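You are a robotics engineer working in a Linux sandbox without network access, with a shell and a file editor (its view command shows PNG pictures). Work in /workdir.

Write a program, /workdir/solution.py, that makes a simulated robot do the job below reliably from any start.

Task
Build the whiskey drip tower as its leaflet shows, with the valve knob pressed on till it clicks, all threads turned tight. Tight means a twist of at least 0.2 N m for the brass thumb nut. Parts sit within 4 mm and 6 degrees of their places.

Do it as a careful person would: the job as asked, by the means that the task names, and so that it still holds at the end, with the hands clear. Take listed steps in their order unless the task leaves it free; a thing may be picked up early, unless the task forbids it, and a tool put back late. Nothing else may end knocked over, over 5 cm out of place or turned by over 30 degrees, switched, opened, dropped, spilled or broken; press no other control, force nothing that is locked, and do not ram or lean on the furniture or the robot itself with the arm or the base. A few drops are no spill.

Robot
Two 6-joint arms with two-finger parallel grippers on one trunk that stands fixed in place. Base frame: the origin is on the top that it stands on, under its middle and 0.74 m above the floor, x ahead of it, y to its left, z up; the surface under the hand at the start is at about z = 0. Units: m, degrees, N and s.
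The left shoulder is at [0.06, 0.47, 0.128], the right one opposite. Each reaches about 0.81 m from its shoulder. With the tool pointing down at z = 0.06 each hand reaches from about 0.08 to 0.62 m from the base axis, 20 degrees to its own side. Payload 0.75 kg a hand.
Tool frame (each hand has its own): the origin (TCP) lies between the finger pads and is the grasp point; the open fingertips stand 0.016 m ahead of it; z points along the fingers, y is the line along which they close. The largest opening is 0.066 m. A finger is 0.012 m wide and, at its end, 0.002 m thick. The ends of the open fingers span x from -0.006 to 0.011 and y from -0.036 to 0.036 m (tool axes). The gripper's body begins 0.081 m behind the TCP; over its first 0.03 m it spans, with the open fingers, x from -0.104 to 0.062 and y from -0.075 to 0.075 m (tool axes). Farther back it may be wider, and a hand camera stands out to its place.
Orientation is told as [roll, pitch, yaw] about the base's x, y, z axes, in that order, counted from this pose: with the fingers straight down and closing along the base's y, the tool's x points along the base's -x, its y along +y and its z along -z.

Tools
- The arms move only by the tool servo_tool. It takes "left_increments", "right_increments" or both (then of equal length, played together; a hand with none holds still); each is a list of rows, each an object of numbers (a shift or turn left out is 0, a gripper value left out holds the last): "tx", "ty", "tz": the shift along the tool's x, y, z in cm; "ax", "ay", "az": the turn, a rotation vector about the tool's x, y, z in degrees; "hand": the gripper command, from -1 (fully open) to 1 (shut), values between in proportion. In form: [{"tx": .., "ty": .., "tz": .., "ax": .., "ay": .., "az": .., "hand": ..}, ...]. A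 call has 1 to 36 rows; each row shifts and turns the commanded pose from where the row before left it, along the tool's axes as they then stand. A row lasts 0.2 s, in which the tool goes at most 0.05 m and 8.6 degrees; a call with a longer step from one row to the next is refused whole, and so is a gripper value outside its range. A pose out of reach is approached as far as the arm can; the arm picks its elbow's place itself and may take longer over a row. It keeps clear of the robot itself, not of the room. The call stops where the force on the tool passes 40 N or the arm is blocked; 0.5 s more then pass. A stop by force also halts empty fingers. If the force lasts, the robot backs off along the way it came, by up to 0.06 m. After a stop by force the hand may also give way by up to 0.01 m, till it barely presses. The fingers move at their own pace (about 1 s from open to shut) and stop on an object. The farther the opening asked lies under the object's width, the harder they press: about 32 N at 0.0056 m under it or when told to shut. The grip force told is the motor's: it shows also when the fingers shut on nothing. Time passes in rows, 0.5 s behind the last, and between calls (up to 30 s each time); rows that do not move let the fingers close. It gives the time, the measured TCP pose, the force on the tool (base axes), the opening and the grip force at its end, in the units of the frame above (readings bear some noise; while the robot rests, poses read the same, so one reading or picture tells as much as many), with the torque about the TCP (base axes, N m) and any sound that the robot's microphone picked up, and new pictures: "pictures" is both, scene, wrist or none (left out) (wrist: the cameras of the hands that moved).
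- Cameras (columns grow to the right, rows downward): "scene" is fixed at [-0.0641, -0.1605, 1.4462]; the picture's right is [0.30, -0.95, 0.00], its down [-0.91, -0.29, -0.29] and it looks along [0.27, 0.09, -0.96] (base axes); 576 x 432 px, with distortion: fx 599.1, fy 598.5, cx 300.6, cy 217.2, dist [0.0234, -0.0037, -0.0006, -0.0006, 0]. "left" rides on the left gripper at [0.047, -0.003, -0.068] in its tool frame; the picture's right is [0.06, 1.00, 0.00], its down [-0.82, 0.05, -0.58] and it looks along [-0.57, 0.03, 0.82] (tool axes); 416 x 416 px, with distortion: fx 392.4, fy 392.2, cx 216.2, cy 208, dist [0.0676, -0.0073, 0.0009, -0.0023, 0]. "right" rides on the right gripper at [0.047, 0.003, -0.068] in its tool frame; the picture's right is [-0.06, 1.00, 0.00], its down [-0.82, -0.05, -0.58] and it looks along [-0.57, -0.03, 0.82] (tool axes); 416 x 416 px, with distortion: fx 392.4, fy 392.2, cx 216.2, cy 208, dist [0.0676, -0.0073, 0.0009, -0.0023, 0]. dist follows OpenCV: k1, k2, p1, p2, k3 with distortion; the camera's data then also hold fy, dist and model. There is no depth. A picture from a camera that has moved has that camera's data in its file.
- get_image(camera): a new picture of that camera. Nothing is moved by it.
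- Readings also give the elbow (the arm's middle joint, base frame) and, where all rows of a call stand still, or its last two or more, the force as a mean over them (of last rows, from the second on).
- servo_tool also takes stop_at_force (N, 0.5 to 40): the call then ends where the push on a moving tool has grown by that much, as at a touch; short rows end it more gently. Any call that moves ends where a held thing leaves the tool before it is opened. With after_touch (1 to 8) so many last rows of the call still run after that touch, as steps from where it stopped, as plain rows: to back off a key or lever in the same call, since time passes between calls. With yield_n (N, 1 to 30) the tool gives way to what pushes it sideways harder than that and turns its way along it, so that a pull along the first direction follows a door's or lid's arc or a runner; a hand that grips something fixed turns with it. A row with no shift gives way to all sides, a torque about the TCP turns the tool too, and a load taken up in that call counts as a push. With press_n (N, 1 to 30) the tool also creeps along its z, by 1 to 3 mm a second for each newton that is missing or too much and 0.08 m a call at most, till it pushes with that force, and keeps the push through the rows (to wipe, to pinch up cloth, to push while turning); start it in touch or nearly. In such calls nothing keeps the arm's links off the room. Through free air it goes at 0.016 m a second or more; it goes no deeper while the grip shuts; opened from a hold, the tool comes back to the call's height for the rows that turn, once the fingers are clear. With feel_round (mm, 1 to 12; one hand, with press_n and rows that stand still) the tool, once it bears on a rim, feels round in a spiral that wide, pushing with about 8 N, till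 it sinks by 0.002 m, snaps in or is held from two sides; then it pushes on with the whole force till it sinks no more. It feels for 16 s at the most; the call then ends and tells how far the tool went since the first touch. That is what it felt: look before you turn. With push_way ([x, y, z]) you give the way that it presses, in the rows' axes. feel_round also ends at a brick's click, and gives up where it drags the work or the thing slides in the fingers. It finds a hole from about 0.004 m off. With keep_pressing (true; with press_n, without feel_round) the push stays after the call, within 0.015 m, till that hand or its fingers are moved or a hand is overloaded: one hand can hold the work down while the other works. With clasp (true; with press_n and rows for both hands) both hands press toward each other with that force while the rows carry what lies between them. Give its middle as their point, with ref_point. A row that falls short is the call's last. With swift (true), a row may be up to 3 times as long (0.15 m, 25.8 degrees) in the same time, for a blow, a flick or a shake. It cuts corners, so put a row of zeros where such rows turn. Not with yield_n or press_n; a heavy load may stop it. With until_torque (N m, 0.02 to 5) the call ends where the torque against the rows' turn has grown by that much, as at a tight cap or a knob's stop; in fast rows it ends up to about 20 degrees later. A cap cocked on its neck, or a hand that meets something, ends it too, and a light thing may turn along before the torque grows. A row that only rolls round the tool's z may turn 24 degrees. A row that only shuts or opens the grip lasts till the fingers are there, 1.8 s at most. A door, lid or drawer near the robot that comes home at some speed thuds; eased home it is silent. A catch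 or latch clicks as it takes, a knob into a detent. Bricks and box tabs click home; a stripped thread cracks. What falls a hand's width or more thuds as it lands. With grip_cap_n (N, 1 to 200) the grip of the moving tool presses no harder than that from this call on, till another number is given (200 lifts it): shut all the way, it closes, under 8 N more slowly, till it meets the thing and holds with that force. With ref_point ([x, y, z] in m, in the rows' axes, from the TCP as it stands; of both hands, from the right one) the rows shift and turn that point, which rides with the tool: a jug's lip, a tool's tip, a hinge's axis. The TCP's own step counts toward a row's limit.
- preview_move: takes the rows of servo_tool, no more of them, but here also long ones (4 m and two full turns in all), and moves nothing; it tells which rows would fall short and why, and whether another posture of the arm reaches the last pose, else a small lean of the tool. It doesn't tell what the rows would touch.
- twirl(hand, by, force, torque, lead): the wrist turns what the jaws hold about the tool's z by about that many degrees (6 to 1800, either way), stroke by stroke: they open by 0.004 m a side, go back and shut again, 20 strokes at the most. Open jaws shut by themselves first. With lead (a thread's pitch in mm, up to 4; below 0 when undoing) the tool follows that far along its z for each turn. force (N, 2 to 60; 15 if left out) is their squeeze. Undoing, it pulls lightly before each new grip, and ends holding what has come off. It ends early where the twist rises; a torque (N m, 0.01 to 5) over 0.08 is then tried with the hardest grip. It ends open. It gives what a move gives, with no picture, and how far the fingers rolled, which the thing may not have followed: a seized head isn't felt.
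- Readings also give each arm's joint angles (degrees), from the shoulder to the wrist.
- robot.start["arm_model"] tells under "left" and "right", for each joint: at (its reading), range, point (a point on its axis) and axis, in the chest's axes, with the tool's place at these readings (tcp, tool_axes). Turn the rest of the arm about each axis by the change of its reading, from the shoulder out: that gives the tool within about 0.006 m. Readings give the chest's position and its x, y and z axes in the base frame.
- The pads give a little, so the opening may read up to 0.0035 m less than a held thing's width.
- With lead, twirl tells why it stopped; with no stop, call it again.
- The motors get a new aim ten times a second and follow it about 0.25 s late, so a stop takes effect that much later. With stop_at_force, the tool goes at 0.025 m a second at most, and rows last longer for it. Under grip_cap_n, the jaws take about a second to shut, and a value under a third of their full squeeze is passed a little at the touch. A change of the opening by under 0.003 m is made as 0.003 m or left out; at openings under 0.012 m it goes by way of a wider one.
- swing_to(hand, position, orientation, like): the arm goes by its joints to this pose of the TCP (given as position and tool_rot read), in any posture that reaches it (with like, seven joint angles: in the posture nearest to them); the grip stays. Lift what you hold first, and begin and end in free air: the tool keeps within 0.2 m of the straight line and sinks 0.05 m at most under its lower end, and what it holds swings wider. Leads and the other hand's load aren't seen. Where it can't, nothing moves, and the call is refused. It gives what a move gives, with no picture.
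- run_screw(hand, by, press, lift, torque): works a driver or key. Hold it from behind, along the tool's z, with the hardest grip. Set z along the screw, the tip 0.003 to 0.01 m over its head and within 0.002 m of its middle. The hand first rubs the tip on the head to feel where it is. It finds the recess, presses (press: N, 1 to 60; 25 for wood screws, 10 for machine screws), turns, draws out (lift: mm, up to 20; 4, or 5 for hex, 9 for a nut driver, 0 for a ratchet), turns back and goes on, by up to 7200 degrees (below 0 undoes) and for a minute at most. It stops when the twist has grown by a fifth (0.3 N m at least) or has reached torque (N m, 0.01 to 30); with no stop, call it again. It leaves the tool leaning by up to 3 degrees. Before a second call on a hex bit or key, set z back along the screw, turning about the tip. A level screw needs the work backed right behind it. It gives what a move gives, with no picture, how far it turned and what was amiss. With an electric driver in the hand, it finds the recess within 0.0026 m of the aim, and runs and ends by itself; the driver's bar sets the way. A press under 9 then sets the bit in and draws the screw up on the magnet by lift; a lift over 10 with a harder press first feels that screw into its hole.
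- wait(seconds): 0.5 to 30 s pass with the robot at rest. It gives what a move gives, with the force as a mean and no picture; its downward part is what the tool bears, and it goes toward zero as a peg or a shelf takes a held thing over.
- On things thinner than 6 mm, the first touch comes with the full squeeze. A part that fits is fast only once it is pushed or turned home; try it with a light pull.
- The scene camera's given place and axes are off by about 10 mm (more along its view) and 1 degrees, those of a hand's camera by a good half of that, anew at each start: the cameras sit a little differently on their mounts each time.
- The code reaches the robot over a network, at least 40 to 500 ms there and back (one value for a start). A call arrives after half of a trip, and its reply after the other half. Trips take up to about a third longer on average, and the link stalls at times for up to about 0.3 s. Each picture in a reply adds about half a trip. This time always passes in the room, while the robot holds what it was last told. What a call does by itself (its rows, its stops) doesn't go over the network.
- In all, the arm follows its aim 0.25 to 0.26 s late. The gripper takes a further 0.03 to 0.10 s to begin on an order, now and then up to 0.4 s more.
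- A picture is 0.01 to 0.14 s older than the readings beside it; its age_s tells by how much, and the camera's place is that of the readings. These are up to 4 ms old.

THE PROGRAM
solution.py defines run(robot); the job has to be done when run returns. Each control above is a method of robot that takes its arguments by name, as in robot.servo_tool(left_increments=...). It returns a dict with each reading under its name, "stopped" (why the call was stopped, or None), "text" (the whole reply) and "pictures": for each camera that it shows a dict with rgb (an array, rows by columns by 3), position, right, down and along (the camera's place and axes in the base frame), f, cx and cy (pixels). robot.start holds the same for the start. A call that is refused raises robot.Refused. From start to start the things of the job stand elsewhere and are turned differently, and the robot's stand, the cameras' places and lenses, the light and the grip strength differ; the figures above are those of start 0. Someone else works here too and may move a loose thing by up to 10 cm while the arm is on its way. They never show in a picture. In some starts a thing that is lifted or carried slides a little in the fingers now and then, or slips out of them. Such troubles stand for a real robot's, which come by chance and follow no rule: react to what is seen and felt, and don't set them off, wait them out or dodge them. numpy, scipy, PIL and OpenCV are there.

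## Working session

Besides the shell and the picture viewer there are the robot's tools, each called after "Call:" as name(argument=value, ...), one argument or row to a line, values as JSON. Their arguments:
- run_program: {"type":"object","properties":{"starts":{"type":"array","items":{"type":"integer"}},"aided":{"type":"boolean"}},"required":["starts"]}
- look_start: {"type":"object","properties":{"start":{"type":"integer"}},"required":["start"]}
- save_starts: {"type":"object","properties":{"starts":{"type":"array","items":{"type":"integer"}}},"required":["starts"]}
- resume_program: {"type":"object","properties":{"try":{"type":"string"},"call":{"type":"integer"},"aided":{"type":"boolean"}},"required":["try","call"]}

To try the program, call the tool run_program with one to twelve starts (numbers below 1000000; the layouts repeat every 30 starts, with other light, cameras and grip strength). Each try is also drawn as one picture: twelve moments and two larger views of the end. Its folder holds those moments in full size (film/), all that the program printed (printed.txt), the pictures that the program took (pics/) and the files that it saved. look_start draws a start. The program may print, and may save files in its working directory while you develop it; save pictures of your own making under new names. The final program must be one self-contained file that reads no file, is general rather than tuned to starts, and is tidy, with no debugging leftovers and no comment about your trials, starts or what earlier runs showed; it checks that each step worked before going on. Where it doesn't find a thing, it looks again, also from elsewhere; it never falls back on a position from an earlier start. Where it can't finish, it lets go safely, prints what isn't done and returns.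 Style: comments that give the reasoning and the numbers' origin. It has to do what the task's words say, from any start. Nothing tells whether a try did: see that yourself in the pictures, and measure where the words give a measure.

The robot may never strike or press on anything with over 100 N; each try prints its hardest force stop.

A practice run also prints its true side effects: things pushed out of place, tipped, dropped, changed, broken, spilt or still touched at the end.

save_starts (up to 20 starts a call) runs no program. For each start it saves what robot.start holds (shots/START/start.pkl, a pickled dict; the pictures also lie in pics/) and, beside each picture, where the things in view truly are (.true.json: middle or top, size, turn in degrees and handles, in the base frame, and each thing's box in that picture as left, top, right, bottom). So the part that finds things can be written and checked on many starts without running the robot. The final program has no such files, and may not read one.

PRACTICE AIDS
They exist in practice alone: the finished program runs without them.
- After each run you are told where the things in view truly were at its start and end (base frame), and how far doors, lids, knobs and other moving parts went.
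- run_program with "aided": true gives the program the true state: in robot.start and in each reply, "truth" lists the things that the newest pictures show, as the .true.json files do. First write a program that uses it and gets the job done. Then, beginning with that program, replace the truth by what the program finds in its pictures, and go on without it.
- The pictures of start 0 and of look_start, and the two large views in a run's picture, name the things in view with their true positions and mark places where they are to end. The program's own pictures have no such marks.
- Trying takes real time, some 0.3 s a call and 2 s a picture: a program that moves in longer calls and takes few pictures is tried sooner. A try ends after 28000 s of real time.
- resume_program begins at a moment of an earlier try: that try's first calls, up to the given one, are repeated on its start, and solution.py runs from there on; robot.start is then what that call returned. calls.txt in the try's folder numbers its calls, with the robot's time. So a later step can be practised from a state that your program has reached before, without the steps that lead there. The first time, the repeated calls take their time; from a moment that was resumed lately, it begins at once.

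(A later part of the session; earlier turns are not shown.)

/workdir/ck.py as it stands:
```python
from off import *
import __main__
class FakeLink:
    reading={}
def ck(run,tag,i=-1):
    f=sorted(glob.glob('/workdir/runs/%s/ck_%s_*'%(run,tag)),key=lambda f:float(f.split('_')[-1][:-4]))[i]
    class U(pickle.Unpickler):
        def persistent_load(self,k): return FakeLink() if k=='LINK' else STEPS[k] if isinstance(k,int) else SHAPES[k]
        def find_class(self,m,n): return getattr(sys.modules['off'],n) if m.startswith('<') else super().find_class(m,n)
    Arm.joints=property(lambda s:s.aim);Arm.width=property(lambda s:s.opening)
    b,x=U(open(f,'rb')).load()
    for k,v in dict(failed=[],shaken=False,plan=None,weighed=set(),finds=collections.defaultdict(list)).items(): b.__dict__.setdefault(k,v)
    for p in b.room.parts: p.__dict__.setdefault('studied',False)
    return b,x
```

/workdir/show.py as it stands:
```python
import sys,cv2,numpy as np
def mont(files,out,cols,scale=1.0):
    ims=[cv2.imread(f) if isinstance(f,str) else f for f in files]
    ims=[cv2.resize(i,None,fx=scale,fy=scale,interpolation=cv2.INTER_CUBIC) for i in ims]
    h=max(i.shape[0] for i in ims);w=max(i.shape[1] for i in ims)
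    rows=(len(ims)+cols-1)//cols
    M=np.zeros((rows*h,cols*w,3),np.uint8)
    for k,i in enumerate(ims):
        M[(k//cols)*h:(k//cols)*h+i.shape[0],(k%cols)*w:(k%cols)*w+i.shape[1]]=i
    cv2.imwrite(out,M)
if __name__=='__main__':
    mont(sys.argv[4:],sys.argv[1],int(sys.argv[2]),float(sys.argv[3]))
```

```bash
cd /workdir && ls && wc -l src/*.py && cat mk.sh && cat t47.py && cat job.py && cat job_drop.py
```

```text
__pycache__
at.sh
ba1.py
cache
cal1.pkl
cal9.pkl
chk.py
ck.py
cols.pkl
cs.sh
dbg.sh
dev.py
ds.py
e1.py
e10.py
e11.py
e12.py
e13.py
e14.py
e15.py
e16.py
e17.py
e18.py
e2.py
e20.py
e21.py
e22.py
e23.py
e24.py
e3.py
e4.py
e5.py
e6.py
e7.py
e8.py
e9.py
ed.py
f1.pkl
f2.pkl
f3.pkl
f4.pkl
fake.py
fake2.py
fit1.py
fit2.py
flt.py
geo.py
j2.py
j3.py
job.py
job2.py
job_drop.py
kin.py
last.sh
lg.sh
lib0.py
lib1.py
log.txt
mk.sh
nt.sh
off.py
p1.py
p2.py
p3.py
pics
pv.py
r60.sh
runs
sec.py
shots
show.py
sm.sh
solution.py
src
src_bak1
src_bak2
src_bak3
src_bak4
src_bak5
src_bak6
src_bak7
src_bak8
st.sh
start0
t1.py
t10.py
t11.py
t12.py
t13.py
t14.py
t15.py
t16.py
t17.py
t18.py
t19.py
t2.py
t20.py
t21.py
t22.py
t23.py
t3.py
t30.py
t31.py
t32.py
t33.py
t34.py
t35.py
t36.py
t37.py
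t4.py
t40.py
t41.py
t42.py
t43.py
t44.py
t45.py
t46.py
t47.py
t48.py
t49.py
t5.py
t50.py
t51.py
t52.py
t53.pkl
t53.py
t54.py
t55.py
t56.py
t57.pkl
t57.py
t58.pkl
t58.py
t59.py
t6.py
t60.py
t61.py
t62.py
t63.py
t64.py
t65.py
t66.py
t67.py
t68.py
t69.py
t7.py
t8.py
t9.py
tab.py
v
   120 src/a_base.py
   302 src/b_arm.py
   131 src/c_view.py
   100 src/d_cal.py
   238 src/f_room.py
   145 src/g_shape.py
    42 src/h_parts.py
   129 src/i_fit.py
   292 src/j_find.py
   298 src/k_survey.py
   282 src/m_plan.py
   348 src/n_act.py
   145 src/o_turn.py
   258 src/p_job.py
  2830 total
#!/bin/bash
cd /workdir; cat src/[a-y]_*.py dev.py "$@" > solution.py; python3 -m py_compile solution.py
from ck import *
out={}
for r in sys.argv[2:]:
    b,_=ck(r,'done',0);arms,V=load_views('runs/'+r);old=b.room.parts;b.room.parts=[b.foot];t=time.time()
    if r[:3]=='040':
        for a in b.arms: x=arms[a.name];x.offset,x.base,x.mount=a.offset,a.base,a.mount
        for v in V: v.place()
    import off;L=[];off.say=lambda *a:L.append(a)
    F=find_parts(KIT+[STAND]*2,V,resting_places(b.room),b.room.known())
    miss=collections.Counter(KIT)-collections.Counter(p.shape for p in F);o=''
    for p,l in zip(F,L):
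        d=min([length(q.middle-p.middle) for q in old if q.shape is p.shape],default=0);s=float(l[-1].split()[-1])
        if d>2.5*MM and p.shape is not STAND or s<.56 or tilt_of(p.pose)>20*DEG: o+=' | %s %s t%.0f s%.2f d%.0f'%(p.shape.name.split()[-1],(p.middle/MM).round(),tilt_of(p.pose)/DEG,s,d/MM)
    print(r,'%.0fs'%(time.time()-t),[m.name for m in miss],o,flush=True);out[r]=[(p.shape.name,p.pose) for p in F]
pickle.dump(out,open(sys.argv[1],'wb'))
def run1(robot):
    if robot.start['t']: b,x=restore(robot)
    else:
        b=Builder(robot);b.survey();vsave('views.pkl');VIEWS.clear();keep(b,'done')
    try: b.build()
    except Trouble as e: say('GIVE UP',e)
    b.stand_back()
    say('LEFT',[STEPS.index(s) for s in STEPS if not b.is_done(s)])
LAST=20
def run(robot):
    import types
    m=sys.modules.setdefault(__name__,types.ModuleType(__name__));m.__dict__.update({k:v for k,v in globals().items() if isinstance(v,type)})
    try: run1(robot)
    except Exception:
        import traceback;say(traceback.format_exc())
    say('END t=%.0f real %.0f'%(TRACK[-1][0] if TRACK else 0,time.time()-T0))
TRUE=[]
def look2(self):
    r=self.link.robot.get_image(camera=self.name);picture=r["pictures"][self.name]
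    t=r.get('truth');TRUE.append(t['things'] if isinstance(t,dict) and 'things' in t else t)
    return View(picture,self,self.finer_joints(told_camera(picture)@inverse(self.told_mount)))
Arm.look=look2
def truth_of(b,part,near):
    nm={'black valve knob':'valve knob'}.get(part.shape.name,part.shape.name);c={}
    for T in TRUE:
        for t in T or []:
            if t['name']==nm and 'centre' in t and all(length(p.middle-t['centre'])>.012 for p in b.room.parts if p is not part and p.shape is part.shape): c[tuple(t['centre'])]=t
    return min(c.values(),key=lambda t:length(t['centre']-near),default=None)
def run1(robot):
    n=int(os.getcwd().split('_start')[-1]);rng=np.random.default_rng(n)
    b=Builder(robot);b.survey();vsave('views.pkl');VIEWS.clear();keep(b,'done');say('truth form',str(TRUE[-1])[:300])
    shapes=[NUT,NUT,KNOB,LID,SPREADER,VALVE,FILTER,BASKET,SHORT,LONG,FLASK,JAR,TANK,DECK]
    done=set()
    for k in rng.permutation(len(shapes))[:COUNT]:
        sh=shapes[k];step=[s for s in STEPS if s.shape is sh][0];say('STEP',k,sh.name,'t=%.0f'%b.link.reading['t']);b.failed=[]
        try:
            b.clear_away()
            hide=[p for p in b.loose(sh) if p in done]
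            b.loose=lambda s:[p for p in b.room.parts if p.shape is s and not p.fitted and p not in hide]
            plan=b.choose(step);part,arm=plan.part,plan.arm;done.add(part)
            if not b.pick(plan): say('  NOPICK');b.room.parts.remove(part) if part.astray else 0;continue
            start=part.middle
            arm.glide(raised(arm.tool,rng.uniform(.032,.045)))
            for i in range(30):
                m=carry(arm.tool@arm.hold,sh.middle);ang=rng.uniform(*((25,80) if sh in STUBBY else (3,10) if sh is DECK else (12,40)))*DEG*(1-i/40)
                goal=frame(m+np.r_[rng.normal(size=2)*.008,0])@nudge(np.r_[0,0,0,ang*turn(2,rng.uniform(0,7))[:,0]])@frame(-m)@arm.tool;path=arm.straight(goal)
                if arm.in_range(path).all() and abs(path[-1]-arm.joints).max()<1.6 and b.room.gaps(arm,path,load_balls=sh.balls(arm.hold)).min()>.004: arm.glide(goal);break
            p=arm.tool@arm.hold
            rows=[dict(zip(('tx','ty','tz'),map(float,.3*UP@arm.tool[:3,:3])),hand=float(np.clip(1-2*(arm.grasp.width+.003)/OPEN,-1,1)))]*4
            b.link.call('servo_tool',**{arm.name+'_increments':rows});arm.stay();arm.load=None
            part.pose=frame(p[:3,3]*(1,1,0));part.astray=True;arm.grip(min(OPEN,arm.grasp.width+.008));b.withdraw(arm);b.park(arm)
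            TRUE.clear();around=part.middle;a=min(b.arms,key=lambda a:length(a.shoulder-around))
            b.room.unseen=[drum(frame(around*(1,1,0)),.14,0,sh.height+DECK_REST)]
            V=b.overview(a,[around[:2]+.07*turn(2,x)[:2,0] for x in np.arange(5)*72*DEG]);b.room.unseen=[]
            t=truth_of(b,part,around)
            if t is None:
                F=find_parts([sh],V,resting_places(b.room,around[:2]-.15,around[:2]+.16),b.room.known())
                if F: t=dict(centre=list(F[0].middle.round(4)),tilt=round(tilt_of(F[0].pose)/DEG),foot_top_z=None,yaw=0)
            say('  DROP',sh.name,start/MM,t and (t['centre'],t['tilt'],t['foot_top_z']))
            if t is None:
                del b.loose;keep(b,'drop%d'%k,V=[vplain(v) for v in V],W=[],truth=t,part=part,around=around);b.room.parts.remove(part);continue
            c=np.array(t['centre']);part.pose=frame(c)@frame(-sh.middle)
            if b.nearer_arm(c) is not a: b.park(a);a=b.nearer_arm(c)
            W=b.watch(a,c,[part],(.17,.22,.3),(35,50,70));TRUE[:-len(W)]=[];t=truth_of(b,part,c) or t;c=np.array(t['centre'])
            U=W+views_of(V,c,3)
            R=[turn(2,h*DEG)@turn(1,x*DEG) for h in range(0,360,12 if t['tilt']%178>2 else 360) for x in {t['tilt']}] if sh.round else [turn(2,h*DEG)@turn(1,t['tilt']*DEG)@turn(2,(t['yaw']-h)*DEG) for h in range(0,360,30)]
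            g=max((fit([Guess(sh,frame(c,r)@frame(-sh.middle),2*MM,4*DEG)],U)[0] for r in R),key=lambda g:g.score)
            if t['foot_top_z'] is None: g=best_lie(sh,g.pose,U,2*MM)
            say('  true fit %.2f tilt %.0f'%(g.score,tilt_of(g.pose)/DEG),(carry(g.pose,sh.middle)-c)/MM);shot('true',U,[g])
            part.pose,part.astray=settled(sh,g.pose),False
            del b.loose;keep(b,'drop%d'%k,V=[vplain(v) for v in V],W=[vplain(v) for v in W],truth=t,part=part,around=around)
            b.loose=lambda s:[part]
            for i in range(4 if tilt_of(part.pose)>6*DEG else 0):
                b.clear_away();plan=b.choose(step);arm=plan.arm
                say('  plan',plan.part.shape.name.split()[-1],arm.name,'lean',plan.grasp.lean,'w',plan.grasp.width/MM,'cost %.1f'%plan.cost,'' if plan.place.final else ('RELAY',plan.place.pose[:3,3]/MM,round(tilt_of(plan.place.pose)/DEG)))
                if not b.pick(plan):
                    say('  MOVED',part.astray)
                    if part.astray: break
                    continue
                arm.glide(raised(arm.tool,b.lift_for(plan.part,arm.tool@arm.hold)))
                if plan.place.final:
                    b.bring(arm,plan.place,True);say('  GOOD');b.set_aside(arm);break
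                b.put_down(arm,plan.place)
                if part.astray:
                    b.study(part);say('  after relay',part.astray,truth_of(b,part,part.middle))
                    if part.astray: break
        except Trouble as e:
            say('  TROUBLE',e);b.__dict__.pop('loose',0);keep(b,'trouble')
            for i in range(2):
                with contextlib.suppress(Trouble): b.calm(step);break
            if any(a.load for a in b.arms): break
        b.__dict__.pop('loose',0);b.room.unseen=[]
COUNT=9
```

```bash
cd /workdir && cat src/j_find.py src/k_survey.py
```

```text
# ---------------------------------------------------------------- finding parts

TILE = 0.03
TILE_SHIFTS = np.array([(x, y, 0) for x in range(-5, 5) for y in range(-5, 5)]) * TILE / 10
TRAY_TOP, DECK_REST = 0.008, 0.02
BENCH_LOW, BENCH_HIGH = np.array([-0.01, -0.56]), np.array([0.74, 0.59])


def spread(items, count):
    return items[np.linspace(0, len(items) - 1, count).astype(int)]


@functools.cache
def outlines(shape):
    """How a shape looks from 0, 10, ... 180 degrees off its axis: points on its edges and their directions, points
    within its silhouette and just around it (all counted from its middle), and the silhouette's relative size."""
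    line = np.arange(-1, 1.01, 0.04) * (math.hypot(shape.radius, shape.height / 2) + 6 * MM)
    grid, found = np.stack(np.meshgrid(line, line, line), -1), []
    for axes in turn(1, np.arange(19 if shape.round else 1) * 10 * DEG + 0.01):
        points, ways, direct = shape.edges(shape.middle + 0.3 * axes[:, 2])
        # Points crowd on small rims, so only one in each few millimetres counts.
        spaced = np.sort(np.unique(np.round(points[direct] / (3.5 * MM)), axis=0, return_index=True)[1])
        chosen = spread(np.flatnonzero(direct)[spaced], 72)
        gap = distances(grid @ axes.T + shape.middle, shape.solids(np.eye(4))).min(2)
        flat = grid.mean(2) @ axes.T
        found.append((points[chosen] - shape.middle, ways[chosen], spread(flat[gap < -MM], 19),
                      spread(flat[abs(gap - 4.5 * MM) < 2 * MM], 23), (gap < 0).sum()))
    *points, areas = (np.array(column) for column in zip(*found))
    return *points, np.sqrt(areas / areas.max())


@functools.cache
def rests(shape, tipped):
    """Rotations in which a shape may stand, or lie if it has tipped over, so close that its rim is within 4 mm of one;
    and its middle's height in each."""
    if not shape.round:
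        rotations = np.tile(turn(2, np.arange(0, 360, 4) * DEG), (2, 1, 1))
        return rotations, np.repeat([DECK_REST - TRAY_TOP / 2, 0], 90) + shape.middle[2]
    arm = math.hypot(shape.radius / 2, shape.height / 2)
    tilts = np.linspace(0, 180, 1 + 2 * max(math.ceil(arm / 0.005), 6)) if tipped else np.array([0, 13])
    tilts = tilts[(tilts >= 20 * tipped) & (tilts <= (90 if shape in SPACERS else 180))] * DEG
    rotations = np.concatenate([turn(2, np.linspace(0, 2 * math.pi, 1 + int(arm * math.sin(tilt) / 0.0013), endpoint=False))
                                @ turn(1, tilt) for tilt in tilts])
    return rotations, -((shape.skin - shape.middle) @ rotations[:, 2].T).min(0)


def views_of(views, point, count):
    """The views that show most of the room around a point, from ways as unlike as can be."""
    around = point + 0.025 * np.vstack([np.eye(3), -np.eye(3), np.zeros(3)])
    worth = np.array([view.clear_at(view.project(around)).mean() / length(view.eye - point) for view in views])
    ways = unit(np.array([view.eye for view in views]) - point)
    chosen, apart = [], np.full(len(views), 0.6)
    while len(chosen) < count and (worth * apart).max() > 0.1:
        chosen.append(np.argmax(worth * apart))
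        apart = np.minimum(apart, length(ways - ways[chosen[-1]]))
    return [views[i] for i in chosen]


def tile_scores(shape, tipped, centre, views):
    """How well each way of lying, at each spot of a tile, matches the edges and the patches of shade in the views."""
    rotations, heights = rests(shape, tipped)
    middles = (centre + heights[:, None] * UP)[:, None]
    sums, counts = np.zeros((3, len(rotations), len(TILE_SHIFTS))), np.zeros((3, len(rotations), 1))
    for view in views:
        sight = (unit(view.eye - middles) @ rotations)[:, 0] if shape.round else np.tile(UP, (len(rotations), 1))
        facing = np.swapaxes(rotations @ turn(2, np.arctan2(sight[:, 1], sight[:, 0])), 1, 2)
        aspect = np.round(np.arccos(np.clip(sight[:, 2], -1, 1)) / (10 * DEG)).astype(int)
        edges, ways, inner, outer, size = (column[aspect] for column in outlines(shape))
        ahead, *pixels = (view.project(points @ facing + middles) for points in (edges + MM * ways, edges, inner, outer))
        kind = np.round(np.arctan2(*(ahead - pixels[0]).T[::-1]).T * 8 / math.pi).astype(int) % 8
        shifts = np.round((view.project(middles[0] + TILE_SHIFTS) - view.project(middles[0])) / 2).astype(int)
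        for k, (maps, layer, weight) in enumerate([(view.edge_maps, kind, 1)] + [(view.shade_map(shape), 0, size)] * 2):
            clear = view.clear_at(pixels[k])
            column, row = np.moveaxis(np.round(pixels[k] / 2).astype(int) + MAP_RIM, -1, 0)
            spots = np.where(clear, (layer * maps.shape[-2] + row) * maps.shape[-1] + column, 0)
            hits = maps.take(spots[..., None] + shifts @ (1, maps.shape[-1]), mode="clip").sum(1, np.int16)
            sums[k] += (weight * hits.T).T / 100
            counts[k] += clear.sum(1, keepdims=True)
    # The added counts, each nearly a view's worth, hold down a match of which little shows.
    on_edges, within, around = sums / (counts + np.array([60, 15, 0.1])[:, None, None])
    return on_edges + 0.5 * np.maximum(within - around, 0)


def showing(shape, pose, views):
    """The views in which what lies at a pose has the shape's shade; in the others it is hidden, or not there."""
    inner, right, glaring = carry(pose, shape.core), [], []
    for view in views:
        pixels = view.project(inner)
        pixels = pixels[view.clear_at(pixels)]
        if len(pixels):
            shade = np.median(view.shades(sample(view.soft, pixels[None])[0]), 0)
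            if ((shade > shape.shade[0]) & (shade < shape.shade[1])).all():
                right.append(view)
            elif shape in (NUT, BASKET) and shade[0] > 0.3:
                glaring.append(view)
    # From straight above, flat metal mirrors the lamps and shows white.
    return right and right + glaring


def overlap(thing, others):
    """Whether a thing (with a shape and a pose) cannot be where it is said to be, since one of the others is there."""
    def nested(other):
        return {thing.shape, other.shape} in NESTING and max(tilt_of(thing.pose), tilt_of(other.pose)) < 20 * DEG

    return any((distances(carry(a.pose, a.shape.core), b.shape.solids(b.pose)) < 0).mean() > 0.15
               for other in others if not nested(other) for a, b in ((thing, other), (other, thing)))


def best_match(shape, tipped, centre, views):
    """The score and the pose of the best way of lying on a tile."""
    rotations, heights = rests(shape, tipped)
    scores = tile_scores(shape, tipped, centre, views)
    rest, shift = np.unravel_index(scores.argmax(), scores.shape)
    middle = centre + TILE_SHIFTS[shift] + heights[rest] * UP
    return scores.max(), frame(middle, rotations[rest]) @ frame(-shape.middle)


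def other_lies(shape, pose, all_ways):
    """Poses that a round part could be mistaken for. A squat one looks much alike from all sides; one that has tipped
    over, end for end, and the streaks of glare along it pass for its outline."""
    pivot, rotations, starts = shape.widest[1], [], []
    if tilt_of(pose) > 20 * DEG:
        nudges = np.random.default_rng(0).normal(size=(12, 6)) * (4 * MM, 4 * MM, 8 * MM, 9 * DEG, 9 * DEG, 0)
        starts = [pose @ frame(pivot) @ nudge(six) @ frame(rotation=turn(0, flip)) @ frame(-pivot)
                  for six in [np.zeros(6), *nudges] for flip in ((0,) if shape in SPACERS else (0, math.pi))]
    if shape in STUBBY:
        rotations += [np.eye(3), turn(0, math.pi)]
    if shape in STUBBY and all_ways or shape not in SLENDER and starts:
        rotations += [turn(2, way * DEG) @ turn(1, tilt * DEG) for way in range(0, 360, 30) for tilt in (30, 60, 90)]
    return starts + [frame(carry(pose, pivot), rotation) @ frame(-pivot) for rotation in rotations]


def best_lie(shape, pose, views, shift, hiding=(), rounds=1):
    """Fits a shape, starting from a pose and then, round by round, from those that it could be mistaken for."""
    twist = (8 if len(views) > 1 else 2) * DEG if shape.round else (DEG, DEG, 4 * DEG)

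    def tried(start, blur):
        return fit([Guess(shape, start, shift, twist, hiding=hiding)], views, blur)[0]

    def merit(guess):
        # A way of lying that accounts for more edges is the likelier one, unless it reaches into the table.
        sunk = max(-carry(guess.pose, shape.skin)[:, 2].min() - 2 * MM, 0)
        return guess.score + 0.4 * math.log(guess.hits + 1) - 0.02 * sunk / MM + 0.03 * (tilt_of(guess.pose) < 20 * DEG)

    best = tried(pose, (0, 2, 1.2, 0.8))
    for _ in range(rounds * shape.round):
        others = [tried(start, (0, 2, 1.2)) for start in other_lies(shape, best.pose, best.score < 0.7)]
        other = max((tried(other.pose, (2, 1.2, 0.8)) for other in sorted(others, key=merit)[-6:]), key=merit, default=best)
        if merit(other) < merit(best) + 0.01:
            break
        best = other
    return best


def sightings(shape, tipped, tiles, views, known, count):
    """Fitted guesses at the places that look most like a shape; `tiles` are (centre, views)."""
    # A deck is slow to try in all its turns, so only where the dark wood is.
    matches = [(*best_match(shape, tipped, centre, near), centre) for centre, near in tiles
               if shape.round or len(showing(shape, frame(centre + 0.01 * UP), near)) > 1]
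    guesses, tried = [], []
    for score, pose, centre in sorted(matches, key=lambda match: -match[0])[:100]:
        middle = carry(pose, shape.middle)
        if len(guesses) == count or score < 0.14:
            break
        near = views_of(views, middle, 8)
        shown = showing(shape, pose, near)[:6]
        if len(shown) < max(2, len(near) / 3) or any(length(middle - other) < 0.012 for other in tried):
            continue
        score, pose = best_match(shape, tipped, np.r_[middle[:2], centre[2]], shown)
        middle = carry(pose, shape.middle)
        if all(length(middle - other) > 0.012 for other in tried) and not overlap(Part(shape, pose), known):
            guesses.append(best_lie(shape, pose, shown, 3 * MM))
            guesses[-1].score = (2 * guesses[-1].quality(shown) + score) / 3
        tried.append(middle)
    return guesses


def settled(shape, pose):
    """A part that is the same from both ends is taken as top up, and one that is all but upright as upright."""
    if shape in SPACERS and pose[2, 2] < -0.3:
        pose = pose @ shape.overturned
    if tilt_of(pose) < 2.5 * DEG + 0.6 * MM / max(shape.radius, shape.height / 2):
        middle = carry(pose, shape.middle)
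        pose = frame(middle, upright_to(pose[:3, 2]).T) @ frame(-middle) @ pose
    return pose


def resting_places(room, low=BENCH_LOW, high=BENCH_HIGH):
    """Tile centres over a piece of the table, and over the plates that lie or stand there."""
    centres = np.array([(x, y, TRAY_TOP / 2) for x in np.arange(low[0], high[0], TILE)
                        for y in np.arange(low[1], high[1], TILE)])
    if any(part.shape is TRAY for part in room.parts):
        centres[:, 2] = np.interp(room.off_trays(centres), (-0.02, 0.02), (TRAY_TOP, 0))
    levels = [centres[distances(centres + 0.01 * UP, room.fixed[1:]) > 0]]
    for part in room.known():
        if not part.shape.round:
            local = carry(inverse(part.pose), levels[0])[:, :2]
            over = ((local > part.shape.plate[0, :2] - 0.01) & (local < part.shape.plate[1, :2] + 0.01)).all(1)
            levels.append(levels[0][over] * (1, 1, 0) + (part.pose[2, 3] + part.shape.plate[1, 2]) * UP)
    return np.vstack(levels)


def tiles_in(views, centres):
    tiles = [(centre, views_of(views, centre + 0.025 * UP, 5)) for centre in centres]
    return [tile for tile in tiles if len(tile[1]) > 1]


def find_standing(shapes, tiles, views, known):
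    """The parts that plainly stand on the tiles, clear of the known ones."""
    missing, found = list(shapes), []
    guesses = [guess for shape in dict.fromkeys(shapes)
               for guess in sightings(shape, False, tiles, views, known, shapes.count(shape) + 3)]
    for guess in sorted(guesses, key=lambda guess: -guess.score):
        if guess.shape in missing and guess.score > 0.52 and not overlap(guess, known + found):
            missing.remove(guess.shape)
            found.append(Part(guess.shape, settled(guess.shape, guess.pose)))
            say('   found', guess.shape.name, guess.pose[:3, 3] / MM, 'tilt %.0f score %.2f' % (tilt_of(guess.pose) / DEG, guess.score)) #D
    return found


def likeliest(shape, tiles, views, known):
    """Guesses at where a part stands, leans or lies, clear of the known ones; the best first."""
    guesses = [guess for tipped in (False, True)[:1 + shape.round]
               for guess in sightings(shape, tipped, tiles, views, known, 5)]
    return sorted((guess for guess in guesses if guess.score > 0.33 and not overlap(guess, known)),
                  key=lambda guess: -guess.score)


def find_foot(views, slab):
    """The foot's pose, from the slab's outline; of its four turns only one has the rods in their places."""
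    half, pitch = 0.2, 1.5 * MM
    hits, looks = np.sum([granite_in(view, slab, half, pitch) for view in views], 0)
    granite = cv2.morphologyEx((hits > 0.5 * looks).astype(np.uint8), cv2.MORPH_CLOSE, np.ones((7, 7)))
    granite = cv2.morphologyEx(granite, cv2.MORPH_OPEN, cv2.getStructuringElement(cv2.MORPH_ELLIPSE, (31, 31)))
    outlines_found = cv2.findContours(granite, cv2.RETR_EXTERNAL, cv2.CHAIN_APPROX_NONE)[0]
    if not outlines_found:
        raise Trouble("the foot's slab does not show")
    middle, _, angle = cv2.minAreaRect(max(outlines_found, key=cv2.contourArea))
    middle = np.r_[slab[:2] - half + pitch * np.array(middle), 0]
    turns = [fit([Guess(FOOT, frame(middle, turn(2, (angle + more) * DEG)) @ frame(-FOOT.plate.mean(0) * (1, 1, 0)),
                        (5 * MM, 5 * MM, 0.1 * MM), (0.05 * DEG, 0.05 * DEG, 3 * DEG))], views[::3], (5, 3, 1.5))[0]
             for more in (0, 90, 180, 270)]
    best = max(turns, key=lambda guess: guess.score)
    best = fit([Guess(FOOT, best.pose, (2 * MM, 2 * MM, 0.01 * MM), (0.01 * DEG, 0.01 * DEG, DEG))], views,
               (3, 1.5, 0.8))[0]
    if best.score < 0.55:
        raise Trouble("the foot does not look as it should")
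    return Part(FOOT, best.pose)


def find_leaflet(views):
    """Obstacles for the leaflet, a pale A3 sheet that leans back by 30 degrees, its stand and the wall behind."""
    centre, half, pitch = np.array([0.55, 0.0]), 0.45, 3 * MM
    hits = looks = 0
    for view in views:
        top, seen = view.from_above(centre, 0, half, pitch)
        top = np.log(top.astype(np.float32) + 20) - view.wood
        hits, looks = hits + (seen & (top[..., 0] - top[..., 2] < -0.2) & (top.mean(-1) > 0.05)), looks + seen
    pale = (hits / np.maximum(looks, 1)).astype(np.float32)
    # Its lower edge: pale for a strip behind it, not so before it and beside it.
    pattern = np.full((160, 16), -1.0, np.float32)
    pattern[10:150, 6:] = 1
< truncated lines 265-329 >
..., 0))
        for lean in range(0, 60, 8):
            goal = frame((*start[:2, 3], 0.32), nudge(np.r_[0, 0, 0, np.cross(outward, UP) * lean * DEG])[:3, :3]
                         @ start[:3, :3])
            path = arm.straight(goal)
            if arm.in_range(path, 8 * DEG).all() and arm.in_range(path[-1]):
                arm.follow(arm.paced(path, 0.02))
                return
        raise Trouble("the %s hand cannot rise" % arm.name)

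    def look_at(self, arm, target, ranges, elevations, prefer=None, **options):
        """A picture of `target` from the handiest free posture; `prefer` adds a cost to (postures, ways of looking)."""
        postures, sights = self.room.viewpoints(arm, np.asarray(target, float), ranges, elevations, **options)
        cost = 0.25 * abs(postures - arm.joints).max(1) + 0.1 * abs(postures[:, 3])
        if prefer:
            cost += prefer(postures, sights)
        for best in np.argsort(cost)[:4]:
            try:
                self.room.travel(arm, postures[best])
            except NoWay:
                continue
            return arm.look()
        return None

    def watch(self, arm, point, without, ranges=(0.16, 0.2, 0.25), elevations=(8, 20, 35, 50)):
        """Two close pictures of a point, from ways as nearly level and as nearly square to each other as can be."""
        without = without + [part for part in self.room.parts if part.shape.glassy]
        if arm.opening < OPEN - 2 * MM:
            arm.grip(OPEN)
        postures, sights = self.room.viewpoints(arm, point, ranges, elevations, 0.026, without)
        eyes = (arm.tool_at(postures) @ arm.mount)[:, :3, 3]
        level = unit(sights * (1, 1, 0))
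        cost = 1.5 * sights[:, 2] ** 2 + 5 * length(eyes - point) + 0.1 * abs(postures[:, 3])
        alike = 3 * (level @ level.T) ** 2 + 0.15 * abs(postures[:, None] - postures).max(-1, initial=0)
        ahead = (cost + alike).min(1, initial=np.inf)
        views = []
        for tries in range(min(7, len(postures))):
            best = np.argmin(cost + ahead + 0.15 * abs(postures - arm.joints).max(1))
            cost[best] = np.inf
            try:
                # A narrow way is taken only if there is no other out of where the arm is.
                self.room.travel(arm, postures[best], MARGINS if tries > 1 and not views else MARGINS[:1])
            except NoWay:
                continue
            views.append(arm.look())
            ahead = alike[best]
            if len(views) == 2:
                break
        return views

    def overview(self, arm, spots):
        """Pictures from about 0.38 m up, as nearly straight down on each spot as the arm can get."""
        views = [self.look_at(arm, (x, y, 0.1), (0.28, 0.33), (85, 72, 60, 48), without=self.room.parts,
                              prefer=lambda _, sights: 1.5 * sights[:, 2]) for x, y in spots]
        return [view for view in views if view]

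    def find_slab(self):
        """The slab's middle, to a few centimetres, since the cameras are not calibrated yet."""
        centre, half, pitch = np.array([0.38, 0.0]), 0.45, 1.5 * MM
        hits = looks = 0
        for y in (0.04, 0.26):
            for arm in self.arms:
                for view in self.overview(arm, [(x, -y * arm.side) for x in (0.44, 0.26)]):
                    granite, seen = granite_in(view, centre, half, pitch)
                    hits, looks = hits + granite.astype(np.float32), looks + seen.astype(np.float32)
                self.park(arm)
            share = cv2.blur(hits / np.maximum(looks, 1), (100, 100))
            if share.max() > 0.5:
                rows, columns = np.nonzero(share > 0.9 * share.max())
                return np.r_[centre - half + pitch * np.array([columns.mean(), rows.mean()]), SLAB_TOP]
        raise Trouble("the foot is nowhere to be seen")

    def slab_views(self, arm, slab, count=7):
        """Views with the joints as unlike as can be, and the slab off the middle, which tells range from scale."""
        postures = np.vstack([self.room.viewpoints(arm, slab + 0.06 * turn(2, angle)[:, 0], (0.32, 0.42), (50, 68))[0]
                              for angle in np.arange(4) * math.pi / 2])
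        chosen = [postures[np.argmin(length(postures - arm.joints))]]
        while len(chosen) < count:
            apart = length((postures[:, None] - np.array(chosen)) * (2, 2, 2, 1, 1, 0.7)).min(1)
            chosen.append(postures[np.argmax(apart)])
        views = []
        for joints in sorted(chosen, key=lambda joints: joints[5]):
            try:
                self.room.travel(arm, joints)
            except NoWay:
                continue
            views.append(arm.look())
        return views

    def sweep(self, arm, shift=0.0):
        """Pictures of the arm's whole half of the table."""
        return self.overview(arm, [(x + shift, (shift - y) * arm.side) for row, y in enumerate((0.46, 0.33, 0.2, 0.06))
                                   for x in (0.14, 0.3, 0.45, 0.59)[::1 if row % 2 else -1]])

    def survey(self):
        """Calibrates both arms and finds the foot, the furniture and the parts."""
        here, room = np.eye(4), self.room
        for arm in self.arms:
            self.rise(arm)
        room.unseen = [block(here, (0.1, -0.3, 0), (0.8, 0.3, ROD_TIP + 0.01))]
        for arm in self.arms:
            self.park(arm)
        slab = self.find_slab()
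        room.unseen = [block(here, (0.0, -0.38, 0), (0.8, 0.38, TALLEST_LOOSE)),
                       block(here, (0.15, -0.6, 0), (0.8, 0.6, TALLEST_LOOSE)),
                       block(here, (0.55, -0.32, 0), (0.8, 0.28, ROD_TIP + 0.02)), drum(frame(slab), 0.12, 0, ROD_TIP)]
        views = []
        for arm in self.arms:
            views += self.sweep(arm) + self.slab_views(arm, slab)
            self.park(arm)
        for more in (10, 13, 0):
            near = [view for view in views if view.clear_at(view.project(slab))]
            used, left_over = calibrate(near, slab)
            say('calibrate', len(near), len(used), left_over / MM) #D
            if left_over < 0.25 * MM and all(sum(view.arm is arm for view in used) >= 5 for arm in self.arms):
                break
            if not more:
                raise Trouble("the cameras could not be calibrated")
            for arm in self.arms:
                views += self.slab_views(arm, slab, more)
                self.park(arm)
        for view in views:
            if view not in used:
                view.place()
        for view in views: vdump(view) #D
        self.foot = find_foot(near, slab)
        self.foot.fitted = True
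        room.parts.append(self.foot)
        self.learn_slab(near)
        leaflet = find_leaflet(views)
        room.fixed[1:2] = leaflet[::-1]
        # The stands are looked for only so that they are not taken for something else.
        found = find_standing(KIT + [STAND] * 2, tiles_in(views, resting_places(room)), views, room.known())
        self.take_in([part for part in found if part.shape is not STAND])
        # A part that was overlooked could be run into long before its turn comes.
        for shape in (collections.Counter(KIT) - collections.Counter(part.shape for part in found)).elements():
            with contextlib.suppress(Trouble):
                self.take_in([self.search(shape, views=views)])
        trays, room.pegs = find_trays(views, room.parts)
        room.parts += trays
        room.unseen = []
        say('foot', self.foot.pose[:3, 3] / MM, yaw_of(self.foot.pose) / DEG, 'trays', [(p.pose[:2, 3] / MM, round(yaw_of(p.pose) / DEG)) for p in room.parts if p.shape is TRAY], 'parts', len(room.parts)) #D

    def learn_slab(self, views):
        middle = carry(self.foot.pose, (0, 0, SLAB_TOP))
        for view in views_of(views, middle, 4):
            bearings, descriptors = speckles(view, middle)
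            self.marks.append((on_slab(inverse(self.foot.pose) @ view.pose, bearings), descriptors))

    def find_tower(self, arm):
        """Finds the foot again by its speckles, with all that stands on it, in case it has been pushed."""
        middle, pairs = carry(self.foot.pose, (0, 0, SLAB_TOP)), [np.zeros((0, 4))]
        for ranges in ((0.28, 0.34), (0.42,)):
            for view in self.watch(arm, middle + 0.02 * UP, self.room.parts, ranges, (35, 50)):
                bearings, descriptors = speckles(view, middle, 0.22)
                for places, known in self.marks:
                    found = pair_up(known, descriptors)
                    pairs.append(np.c_[places[found[:, 0]], on_slab(view.pose, bearings[found[:, 1]])])
            before, now = np.hsplit(np.vstack(pairs), 2)
            matrix, agree = cv2.estimateAffinePartial2D(before / MM, now / MM) if len(now) > 60 else (None, None)
            if matrix is not None and agree.sum() > 60:
                rotation, agree = turn(2, yaw_of(matrix)), agree.ravel() > 0
                foot = frame((*(now - before @ rotation[:2, :2].T)[agree].mean(0), self.foot.pose[2, 3]), rotation)
                moved = foot @ inverse(self.foot.pose)
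                say('   tower', (foot[:3, 3] - self.foot.pose[:3, 3]) / MM, 'yaw %.2f' % (yaw_of(moved) / DEG), agree.sum()) #D
                for part in self.room.parts:
                    if part.fitted:
                        part.pose = moved @ part.pose
                self.shaken = False
                return
        raise Trouble("the foot does not show")

    def take_in(self, parts):
        for part in parts:
            if part.shape is HELD_VALVE:
                self.room.parts += [Part(HOLDER, part.pose), Part(VALVE, part.pose @ frame((0, 0, 3 * MM)))]
            else:
                self.room.parts.append(part)

    def hiding(self, *shown):
        """What may stand between a camera and the given parts."""
        solids = [solid for part in self.room.known() if part not in shown and not part.shape.glassy
                  for solid in part.shape.solids(part.pose)]
        return solids + [solid for arm in self.arms if arm.load for solid in arm_solids(arm, arm.joints)[:6]]

    def refit(self, part, views):
        """Takes a part's pose from pictures. It has to show in the newest one, or else it has gone astray."""
        shape, hiding = part.shape, self.hiding(part)
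        # One picture cannot tell the ways of lying apart.
        guess = best_lie(shape, part.pose, views, 2 * MM, hiding, rounds=0 if part.studied or len(views) < 2 else 4)
        newest = fit([Guess(shape, guess.pose, 0.7 * MM, DEG, hiding=hiding)], views[-1:], (1.2, 0.8))[0]
        say('   refit', (carry(guess.pose, shape.middle) - part.middle) / MM, 'z %.1f' % (guess.pose[2, 3] / MM), 'tilt %.1f' % (tilt_of(guess.pose) / DEG), 'score %.2f %.2f q %.2f %.2f' % (guess.score, newest.score, guess.quality(views), newest.quality(views[-1:]))) #D
        shot('refit', views, [guess]) #D
        part.astray = not newest.shows(0.55 if shape in STUBBY or shape.glassy else 0.37, views[-1:])
        if not part.astray:
            part.pose = settled(shape, guess.pose)
        return guess

    def study(self, part, views=()):
        """Takes a part's pose from two more close pictures; gives how well it shows in them."""
        arm, part.studied = self.nearer_arm(part.middle), False
        views = [*views, *self.watch(arm, part.middle, [part], (0.17, 0.22, 0.3), (35, 50, 70))]
        self.park(arm)
        quality = self.refit(part, views).quality(views) if views else 0
        part.studied = not part.astray and len(views) > 1
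        return 0 if part.astray else quality

    def wider_views(self, around, height, keep_out, views):
        """Adds ever more of the table to `views`, and yields the places that are worth searching each time."""
        room, free = self.room, [arm for arm in self.arms if not arm.load]
        anywhere = [*keep_out, block(np.eye(4), (0.15, -0.6, 0), (0.8, 0.6, height))]
        if views:
            yield resting_places(room)
        for arm in sorted(free, key=lambda arm: length(arm.shoulder - around)) if around is not None else ():
            room.unseen = [*keep_out, drum(frame(around * (1, 1, 0)), 0.14, 0, height)]
            if around[1] * arm.side < 0.1:
                views += self.overview(arm, [around[:2] + reach * turn(2, angle * DEG)[:2, 0]
                                             for angle, reach in zip(range(0, 360, 36), (0.05, 0.13) * 5)])
                self.park(arm)
                yield resting_places(room, around[:2] - 0.18, around[:2] + 0.19)
        room.unseen = anywhere
        for shift in (-0.03, 0.035):
            for arm in free:
                views += self.sweep(arm, shift)
                self.park(arm)
            yield resting_places(room)

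    def search(self, shape, around=None, keep_out=(), views=()):
        """Looks for a part that was moved, dropped or overlooked: first around a point, then all over the table.

        Whatever looks like it from above is studied from close by. A doubtful find is taken only if there is no better.
        """
        room, views, unseen, doubtful = self.room, list(views), self.room.unseen, []
        if shape is VALVE and all(part.shape is not HOLDER for part in room.parts):
            shape = HELD_VALVE
        plain = 0.36 if shape.glassy else 0.62 if shape in STUBBY else 0.54
        try:
            for places in self.wider_views(around, shape.height + DECK_REST, keep_out, views):
                for guess in likeliest(shape, tiles_in(views, places), views, room.known())[:3]:
                    if any(abs(guess.pose - pose)[:3, 2:].max(0) @ (0.01, 1) < 0.008 for _, _, pose in doubtful):
                        continue
                    say('   candidate', shape.name, carry(guess.pose, shape.middle) / MM, 'tilt %.0f score %.2f' % (tilt_of(guess.pose) / DEG, guess.score)) #D
                    part = Part(shape, guess.pose)
                    room.parts.append(part)
                    try:
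                        quality = self.study(part)
                    finally:
                        room.parts.remove(part)
                    # What has been found and lost at one spot again and again may be something else.
                    quality -= 0.1 * sum(length(part.middle - spot) < 5 * MM for spot in self.finds[shape])
                    if quality > plain and not overlap(part, room.known()):
                        self.finds[shape].append(part.middle)
                        return part
                    doubtful.append((0 if overlap(part, room.known()) else quality, part, guess.pose))
        finally:
            room.unseen = unseen
            for view in views: vdump(view, 'search %s %.0f' % (shape.name, self.link.reading['t'])) #D
        quality, part, _ = max(doubtful, key=lambda find: find[0], default=(0, None, None))
        if quality < 0.55 * plain:
            raise Trouble("the %s is nowhere to be seen" % shape.name)
        self.finds[shape].append(part.middle)
        return part
```

```bash
cd /workdir && cat dev.py && cat ck.py off.py && ls runs | tail -50 | tr '\n' ' '
```

```text
import pickle,sys,time,os,glob
_f=open('log.txt','w')
def say(*a): print(*a,file=_f,flush=True)
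np.set_printoptions(precision=2,suppress=True,linewidth=220)
def extra(r): return ' | '.join(l for l in r['text'].split('\n') if not l.startswith(('t:','left','right','chest','stops so','head pan')))[:400]
CAP=11000
def note(r):
    if time.time()-T0>CAP: raise RuntimeError('time cap')
    if r.get('stopped') or extra(r): say('      !! t=%.0f'%r['t'],r.get('stopped') or '',extra(r))
T0=time.time();VIEWS=[];_n=[0]
def vplain(v): return dict({k:x for k,x in v.__dict__.items() if k in('focal','centre','size','rgb','joints','opening','tool','pose')},name=v.arm.name,told=v.arm.told_mount,cal=(v.arm.offset,v.arm.base,v.arm.mount))
def vdump(v,tag=''):
    with open('later.pkl' if tag else 'views.pkls','ab') as f: pickle.dump(dict(vplain(v),tag=tag),f)
def wrap(angle): return (angle + math.pi) % (2 * math.pi) - math.pi
def vsave(f='later.pkl'):
    if VIEWS: pickle.dump([dict(vplain(v),tag=t) for v,t in VIEWS],open(f,'wb'))
def shot(tag,views,guesses,point=None):
    _n[0]+=1;ims=[];os.makedirs('dbg',exist_ok=True)
    for v in views:
        im=cv2.resize(v.rgb[...,::-1],None,fx=2,fy=2,interpolation=cv2.INTER_CUBIC)
        for g,col in zip(guesses,((0,255,0),(255,0,255),(255,255,0))):
            p,_,d=g.shape.edges(carry(inverse(g.pose),v.eye));p=carry(g.pose,p[d])
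            if g.focus: p=p[length(p-g.focus[0])<g.focus[1]]
            uv=v.project(p)
            for x,y in uv[v.clear_at(uv)]: cv2.circle(im,(int(2*x+1),int(2*y+1)),1,col,-1)
        c=np.clip(2*v.project(carry(guesses[0].pose,guesses[0].shape.middle) if point is None else point),250,582)
        ims.append(cv2.getRectSubPix(im,(500,500),tuple(map(float,c))))
    if ims: cv2.imwrite('dbg/%03d_%s.jpg'%(_n[0],tag),np.hstack(ims))
    say('      [%d]'%_n[0])
    pickle.dump(([vplain(v) for v in views],[(g.shape.name,g.pose) for g in guesses]),open('dbg/%03d.pkl'%_n[0],'wb'))
SHAPES={s.name:s for s in globals().values() if isinstance(s,Shape)}
class _P(pickle.Pickler):
    def persistent_id(self,o): return o.name if isinstance(o,Shape) else STEPS.index(o) if isinstance(o,Step) else 'LINK' if isinstance(o,Link) else None
def keep(b,tag,**extra):
    t=b.link.reading['t'];_P(open('ck_%s_%.1f.pkl'%(tag,t),'wb')).dump((b,extra));tag=='hover' or say('== keep',tag,t,'cpu %.0f real %.0f'%(time.process_time(),time.time()-T0),rss())
def restore(robot,file=None):
    link=Link(robot);s=os.getcwd().split('_start')[-1]
    class U(pickle.Unpickler):
        def persistent_load(self,k): return link if k=='LINK' else STEPS[k] if isinstance(k,int) else SHAPES[k]
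        def find_class(self,m,n): return globals()[n] if n in globals() and m.startswith('<') else super().find_class(m,n)
    dt=lambda x:round(abs(float(x.split('_')[-1][:-4])-robot.start['t']),1)
    f=[x for x in glob.glob('../*_start%s/ck_*.pkl'%s) if dt(x)<4];f=sorted(x for x in f if dt(x)==min(map(dt,f)));say('t',robot.start['t'])
    f=[file] if file else [x for x in f if 'trouble' not in x] or f
    if f:
        say('restore',f[-1]);b,x=U(open(f[-1],'rb')).load()
        if not hasattr(b.room,'pegs'): b.room.pegs=[b.room.fixed.pop()]
        if not hasattr(b,'placed'):
            del b.step
            b.marks=[];b.secured=set();b.placed={};V=[]
            for st in STEPS:
                for p in b.room.parts:
                    if p.fitted and p.shape is st.shape and length(p.pose[:3,3]-b.seat_of(st)[:3,3])<.01: b.placed[st]=p
            for d in pickle.load(open(os.path.dirname(f[-1])+'/views.pkl','rb')):
                v=View.__new__(View);v.__dict__.update(d);v.arm=b.arms[d['name']=='right'];V.append(v)
            b.learn_slab(V)
        for k,v in dict(failed=[],shaken=False,plan=None,weighed=set(),finds=collections.defaultdict(list)).items(): b.__dict__.setdefault(k,v)
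        for p in b.room.parts: p.__dict__.setdefault('studied',False)
        return b,x
TRACK=[]
def track(a):
    r=a.link.reading;TRACK.append((r['t'],a.name,a.aim.copy(),a.joints,a.force,np.array(r[a.name+'_moment']),a.load.shape.name if a.load else None))
LAST=20
def run(robot):
    import types
    m=sys.modules.setdefault(__name__,types.ModuleType(__name__));m.__dict__.update({k:v for k,v in globals().items() if isinstance(v,type)})
    try: run1(robot)
    except Exception:
        import traceback;say(traceback.format_exc())
    vsave();pickle.dump(TRACK,open('track.pkl','wb'));say('END t=%.0f real %.0f'%(TRACK[-1][0] if TRACK else 0,time.time()-T0))
from off import *
import __main__
class FakeLink:
    reading={}
def ck(run,tag,i=-1):
    f=sorted(glob.glob('/workdir/runs/%s/ck_%s_*'%(run,tag)),key=lambda f:float(f.split('_')[-1][:-4]))[i]
    class U(pickle.Unpickler):
        def persistent_load(self,k): return FakeLink() if k=='LINK' else STEPS[k] if isinstance(k,int) else SHAPES[k]
        def find_class(self,m,n): return getattr(sys.modules['off'],n) if m.startswith('<') else super().find_class(m,n)
    Arm.joints=property(lambda s:s.aim);Arm.width=property(lambda s:s.opening)
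    b,x=U(open(f,'rb')).load()
    for k,v in dict(failed=[],shaken=False,plan=None,weighed=set(),finds=collections.defaultdict(list)).items(): b.__dict__.setdefault(k,v)
    for p in b.room.parts: p.__dict__.setdefault('studied',False)
    return b,x
# offline helpers: rebuild arms and views from a dump
import glob,pickle,time,sys
for _f in sorted(glob.glob('/workdir/src/[a-y]_*.py')): exec(compile(open(_f).read(),_f,'exec'))
from show import mont
np.set_printoptions(precision=2,suppress=True,linewidth=220)
def many(f):
    f=open(f,'rb');D=[]
    while f.peek(): D.append(pickle.load(f))
    return D
def load_views(run,file='views.pkls'):
    D=pickle.load(open(run+'/views.pkl','rb')) if glob.glob(run+'/views.pkl') else many(run+'/'+file);arms={};V=[]
    for d in D:
        if d['name'] not in arms:
            a=Arm.__new__(Arm);a.name=d['name'];a.side=1. if a.name=='right' else -1.;a.shoulder=np.array([.06,-.47*a.side,.128]);a.offset=np.zeros(6);a.base=np.eye(4);a.told_mount=a.mount=d['told'];a.load=None;a.opening=OPEN;arms[a.name]=a
        v=View.__new__(View);v.__dict__.update(d);v.arm=arms[d['name']];V.append(v)
        if 'cal' in d: v.arm.offset,v.arm.base,v.arm.mount=d['cal']
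    return arms,V
def bgr(v,s=1): return cv2.resize(v.rgb[...,::-1],None,fx=s,fy=s,interpolation=cv2.INTER_CUBIC)
def overlay(v,shape,pose,s=3,h=None,col=(0,255,0),im=None):
    p,_,d=shape.edges(carry(inverse(pose),v.eye));uv=v.project(carry(pose,p))
    im=bgr(v,s) if im is None else im
    for (x,y),k,c in zip(uv,d,v.clear_at(uv)):
        if c: cv2.circle(im,(int((x+.5)*s),int((y+.5)*s)),1,col if k else (255,0,255),-1)
    if h is None: return im
    c=(v.project(carry(pose,shape.middle))+.5)*s
    return cv2.getRectSubPix(im,(h,h),tuple(map(float,c)))
def ortho(V,z,p=1.5):
    x,y=np.meshgrid(np.arange(-50,850,p),np.arange(-700,700,p),indexing='ij');P=np.stack([x,y,0*x+z],-1)[::-1,::-1]*MM;acc=0;w=0
    for v in V:
        uv=v.project(P);m=v.clear_at(uv)*unit(v.eye-P)[...,2]**8
        acc=acc+m[...,None]*sample(v.rgb,uv)[...,::-1];w=w+m
    im=(acc/(w[...,None]+1e-9)).astype(np.uint8)
    for yy in range(-600,601,100):
        for xx in range(0,801,100): cv2.circle(im,(int((700-yy)/p),int((850-xx)/p)),2,(255,0,0),-1)
    return im
def say(*a): LOUD and print(*a)
LOUD=False
def shot(*a): pass
SHAPES={s.name:s for s in list(globals().values()) if isinstance(s,Shape)}
def load_shot(run,n):
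    D,G=pickle.load(open(glob.glob('runs/%s*'%run)[-1]+'/dbg/%03d.pkl'%n,'rb'));V=[]
    for d in D:
        a=Arm.__new__(Arm);a.name=d['name'];a.offset,a.base,a.mount=d['cal'];v=View.__new__(View);v.__dict__.update(d);v.arm=a;V.append(v)
    return V,[(SHAPES[n],p) for n,p in G]
041_start105 041_start106 041_start108 041_start109 041_start110 041_start111 041_start112 041_start113 041_start96 042_start0 043_start68 044_start68 045_start68 046_start114 046_start115 046_start116 046_start117 046_start118 046_start119 046_start123 046_start124 046_start134 046_start135 046_start136 046_start142 047_start120 047_start126 047_start127 047_start128 047_start129 047_start132 047_start140 047_start145 047_start147 047_start148 047_start154 047_start165 048_start1 049_start10 049_start11 049_start12 049_start14 049_start16 049_start18 049_start19 049_start2 049_start3 049_start4 049_start5 049_start8 
```

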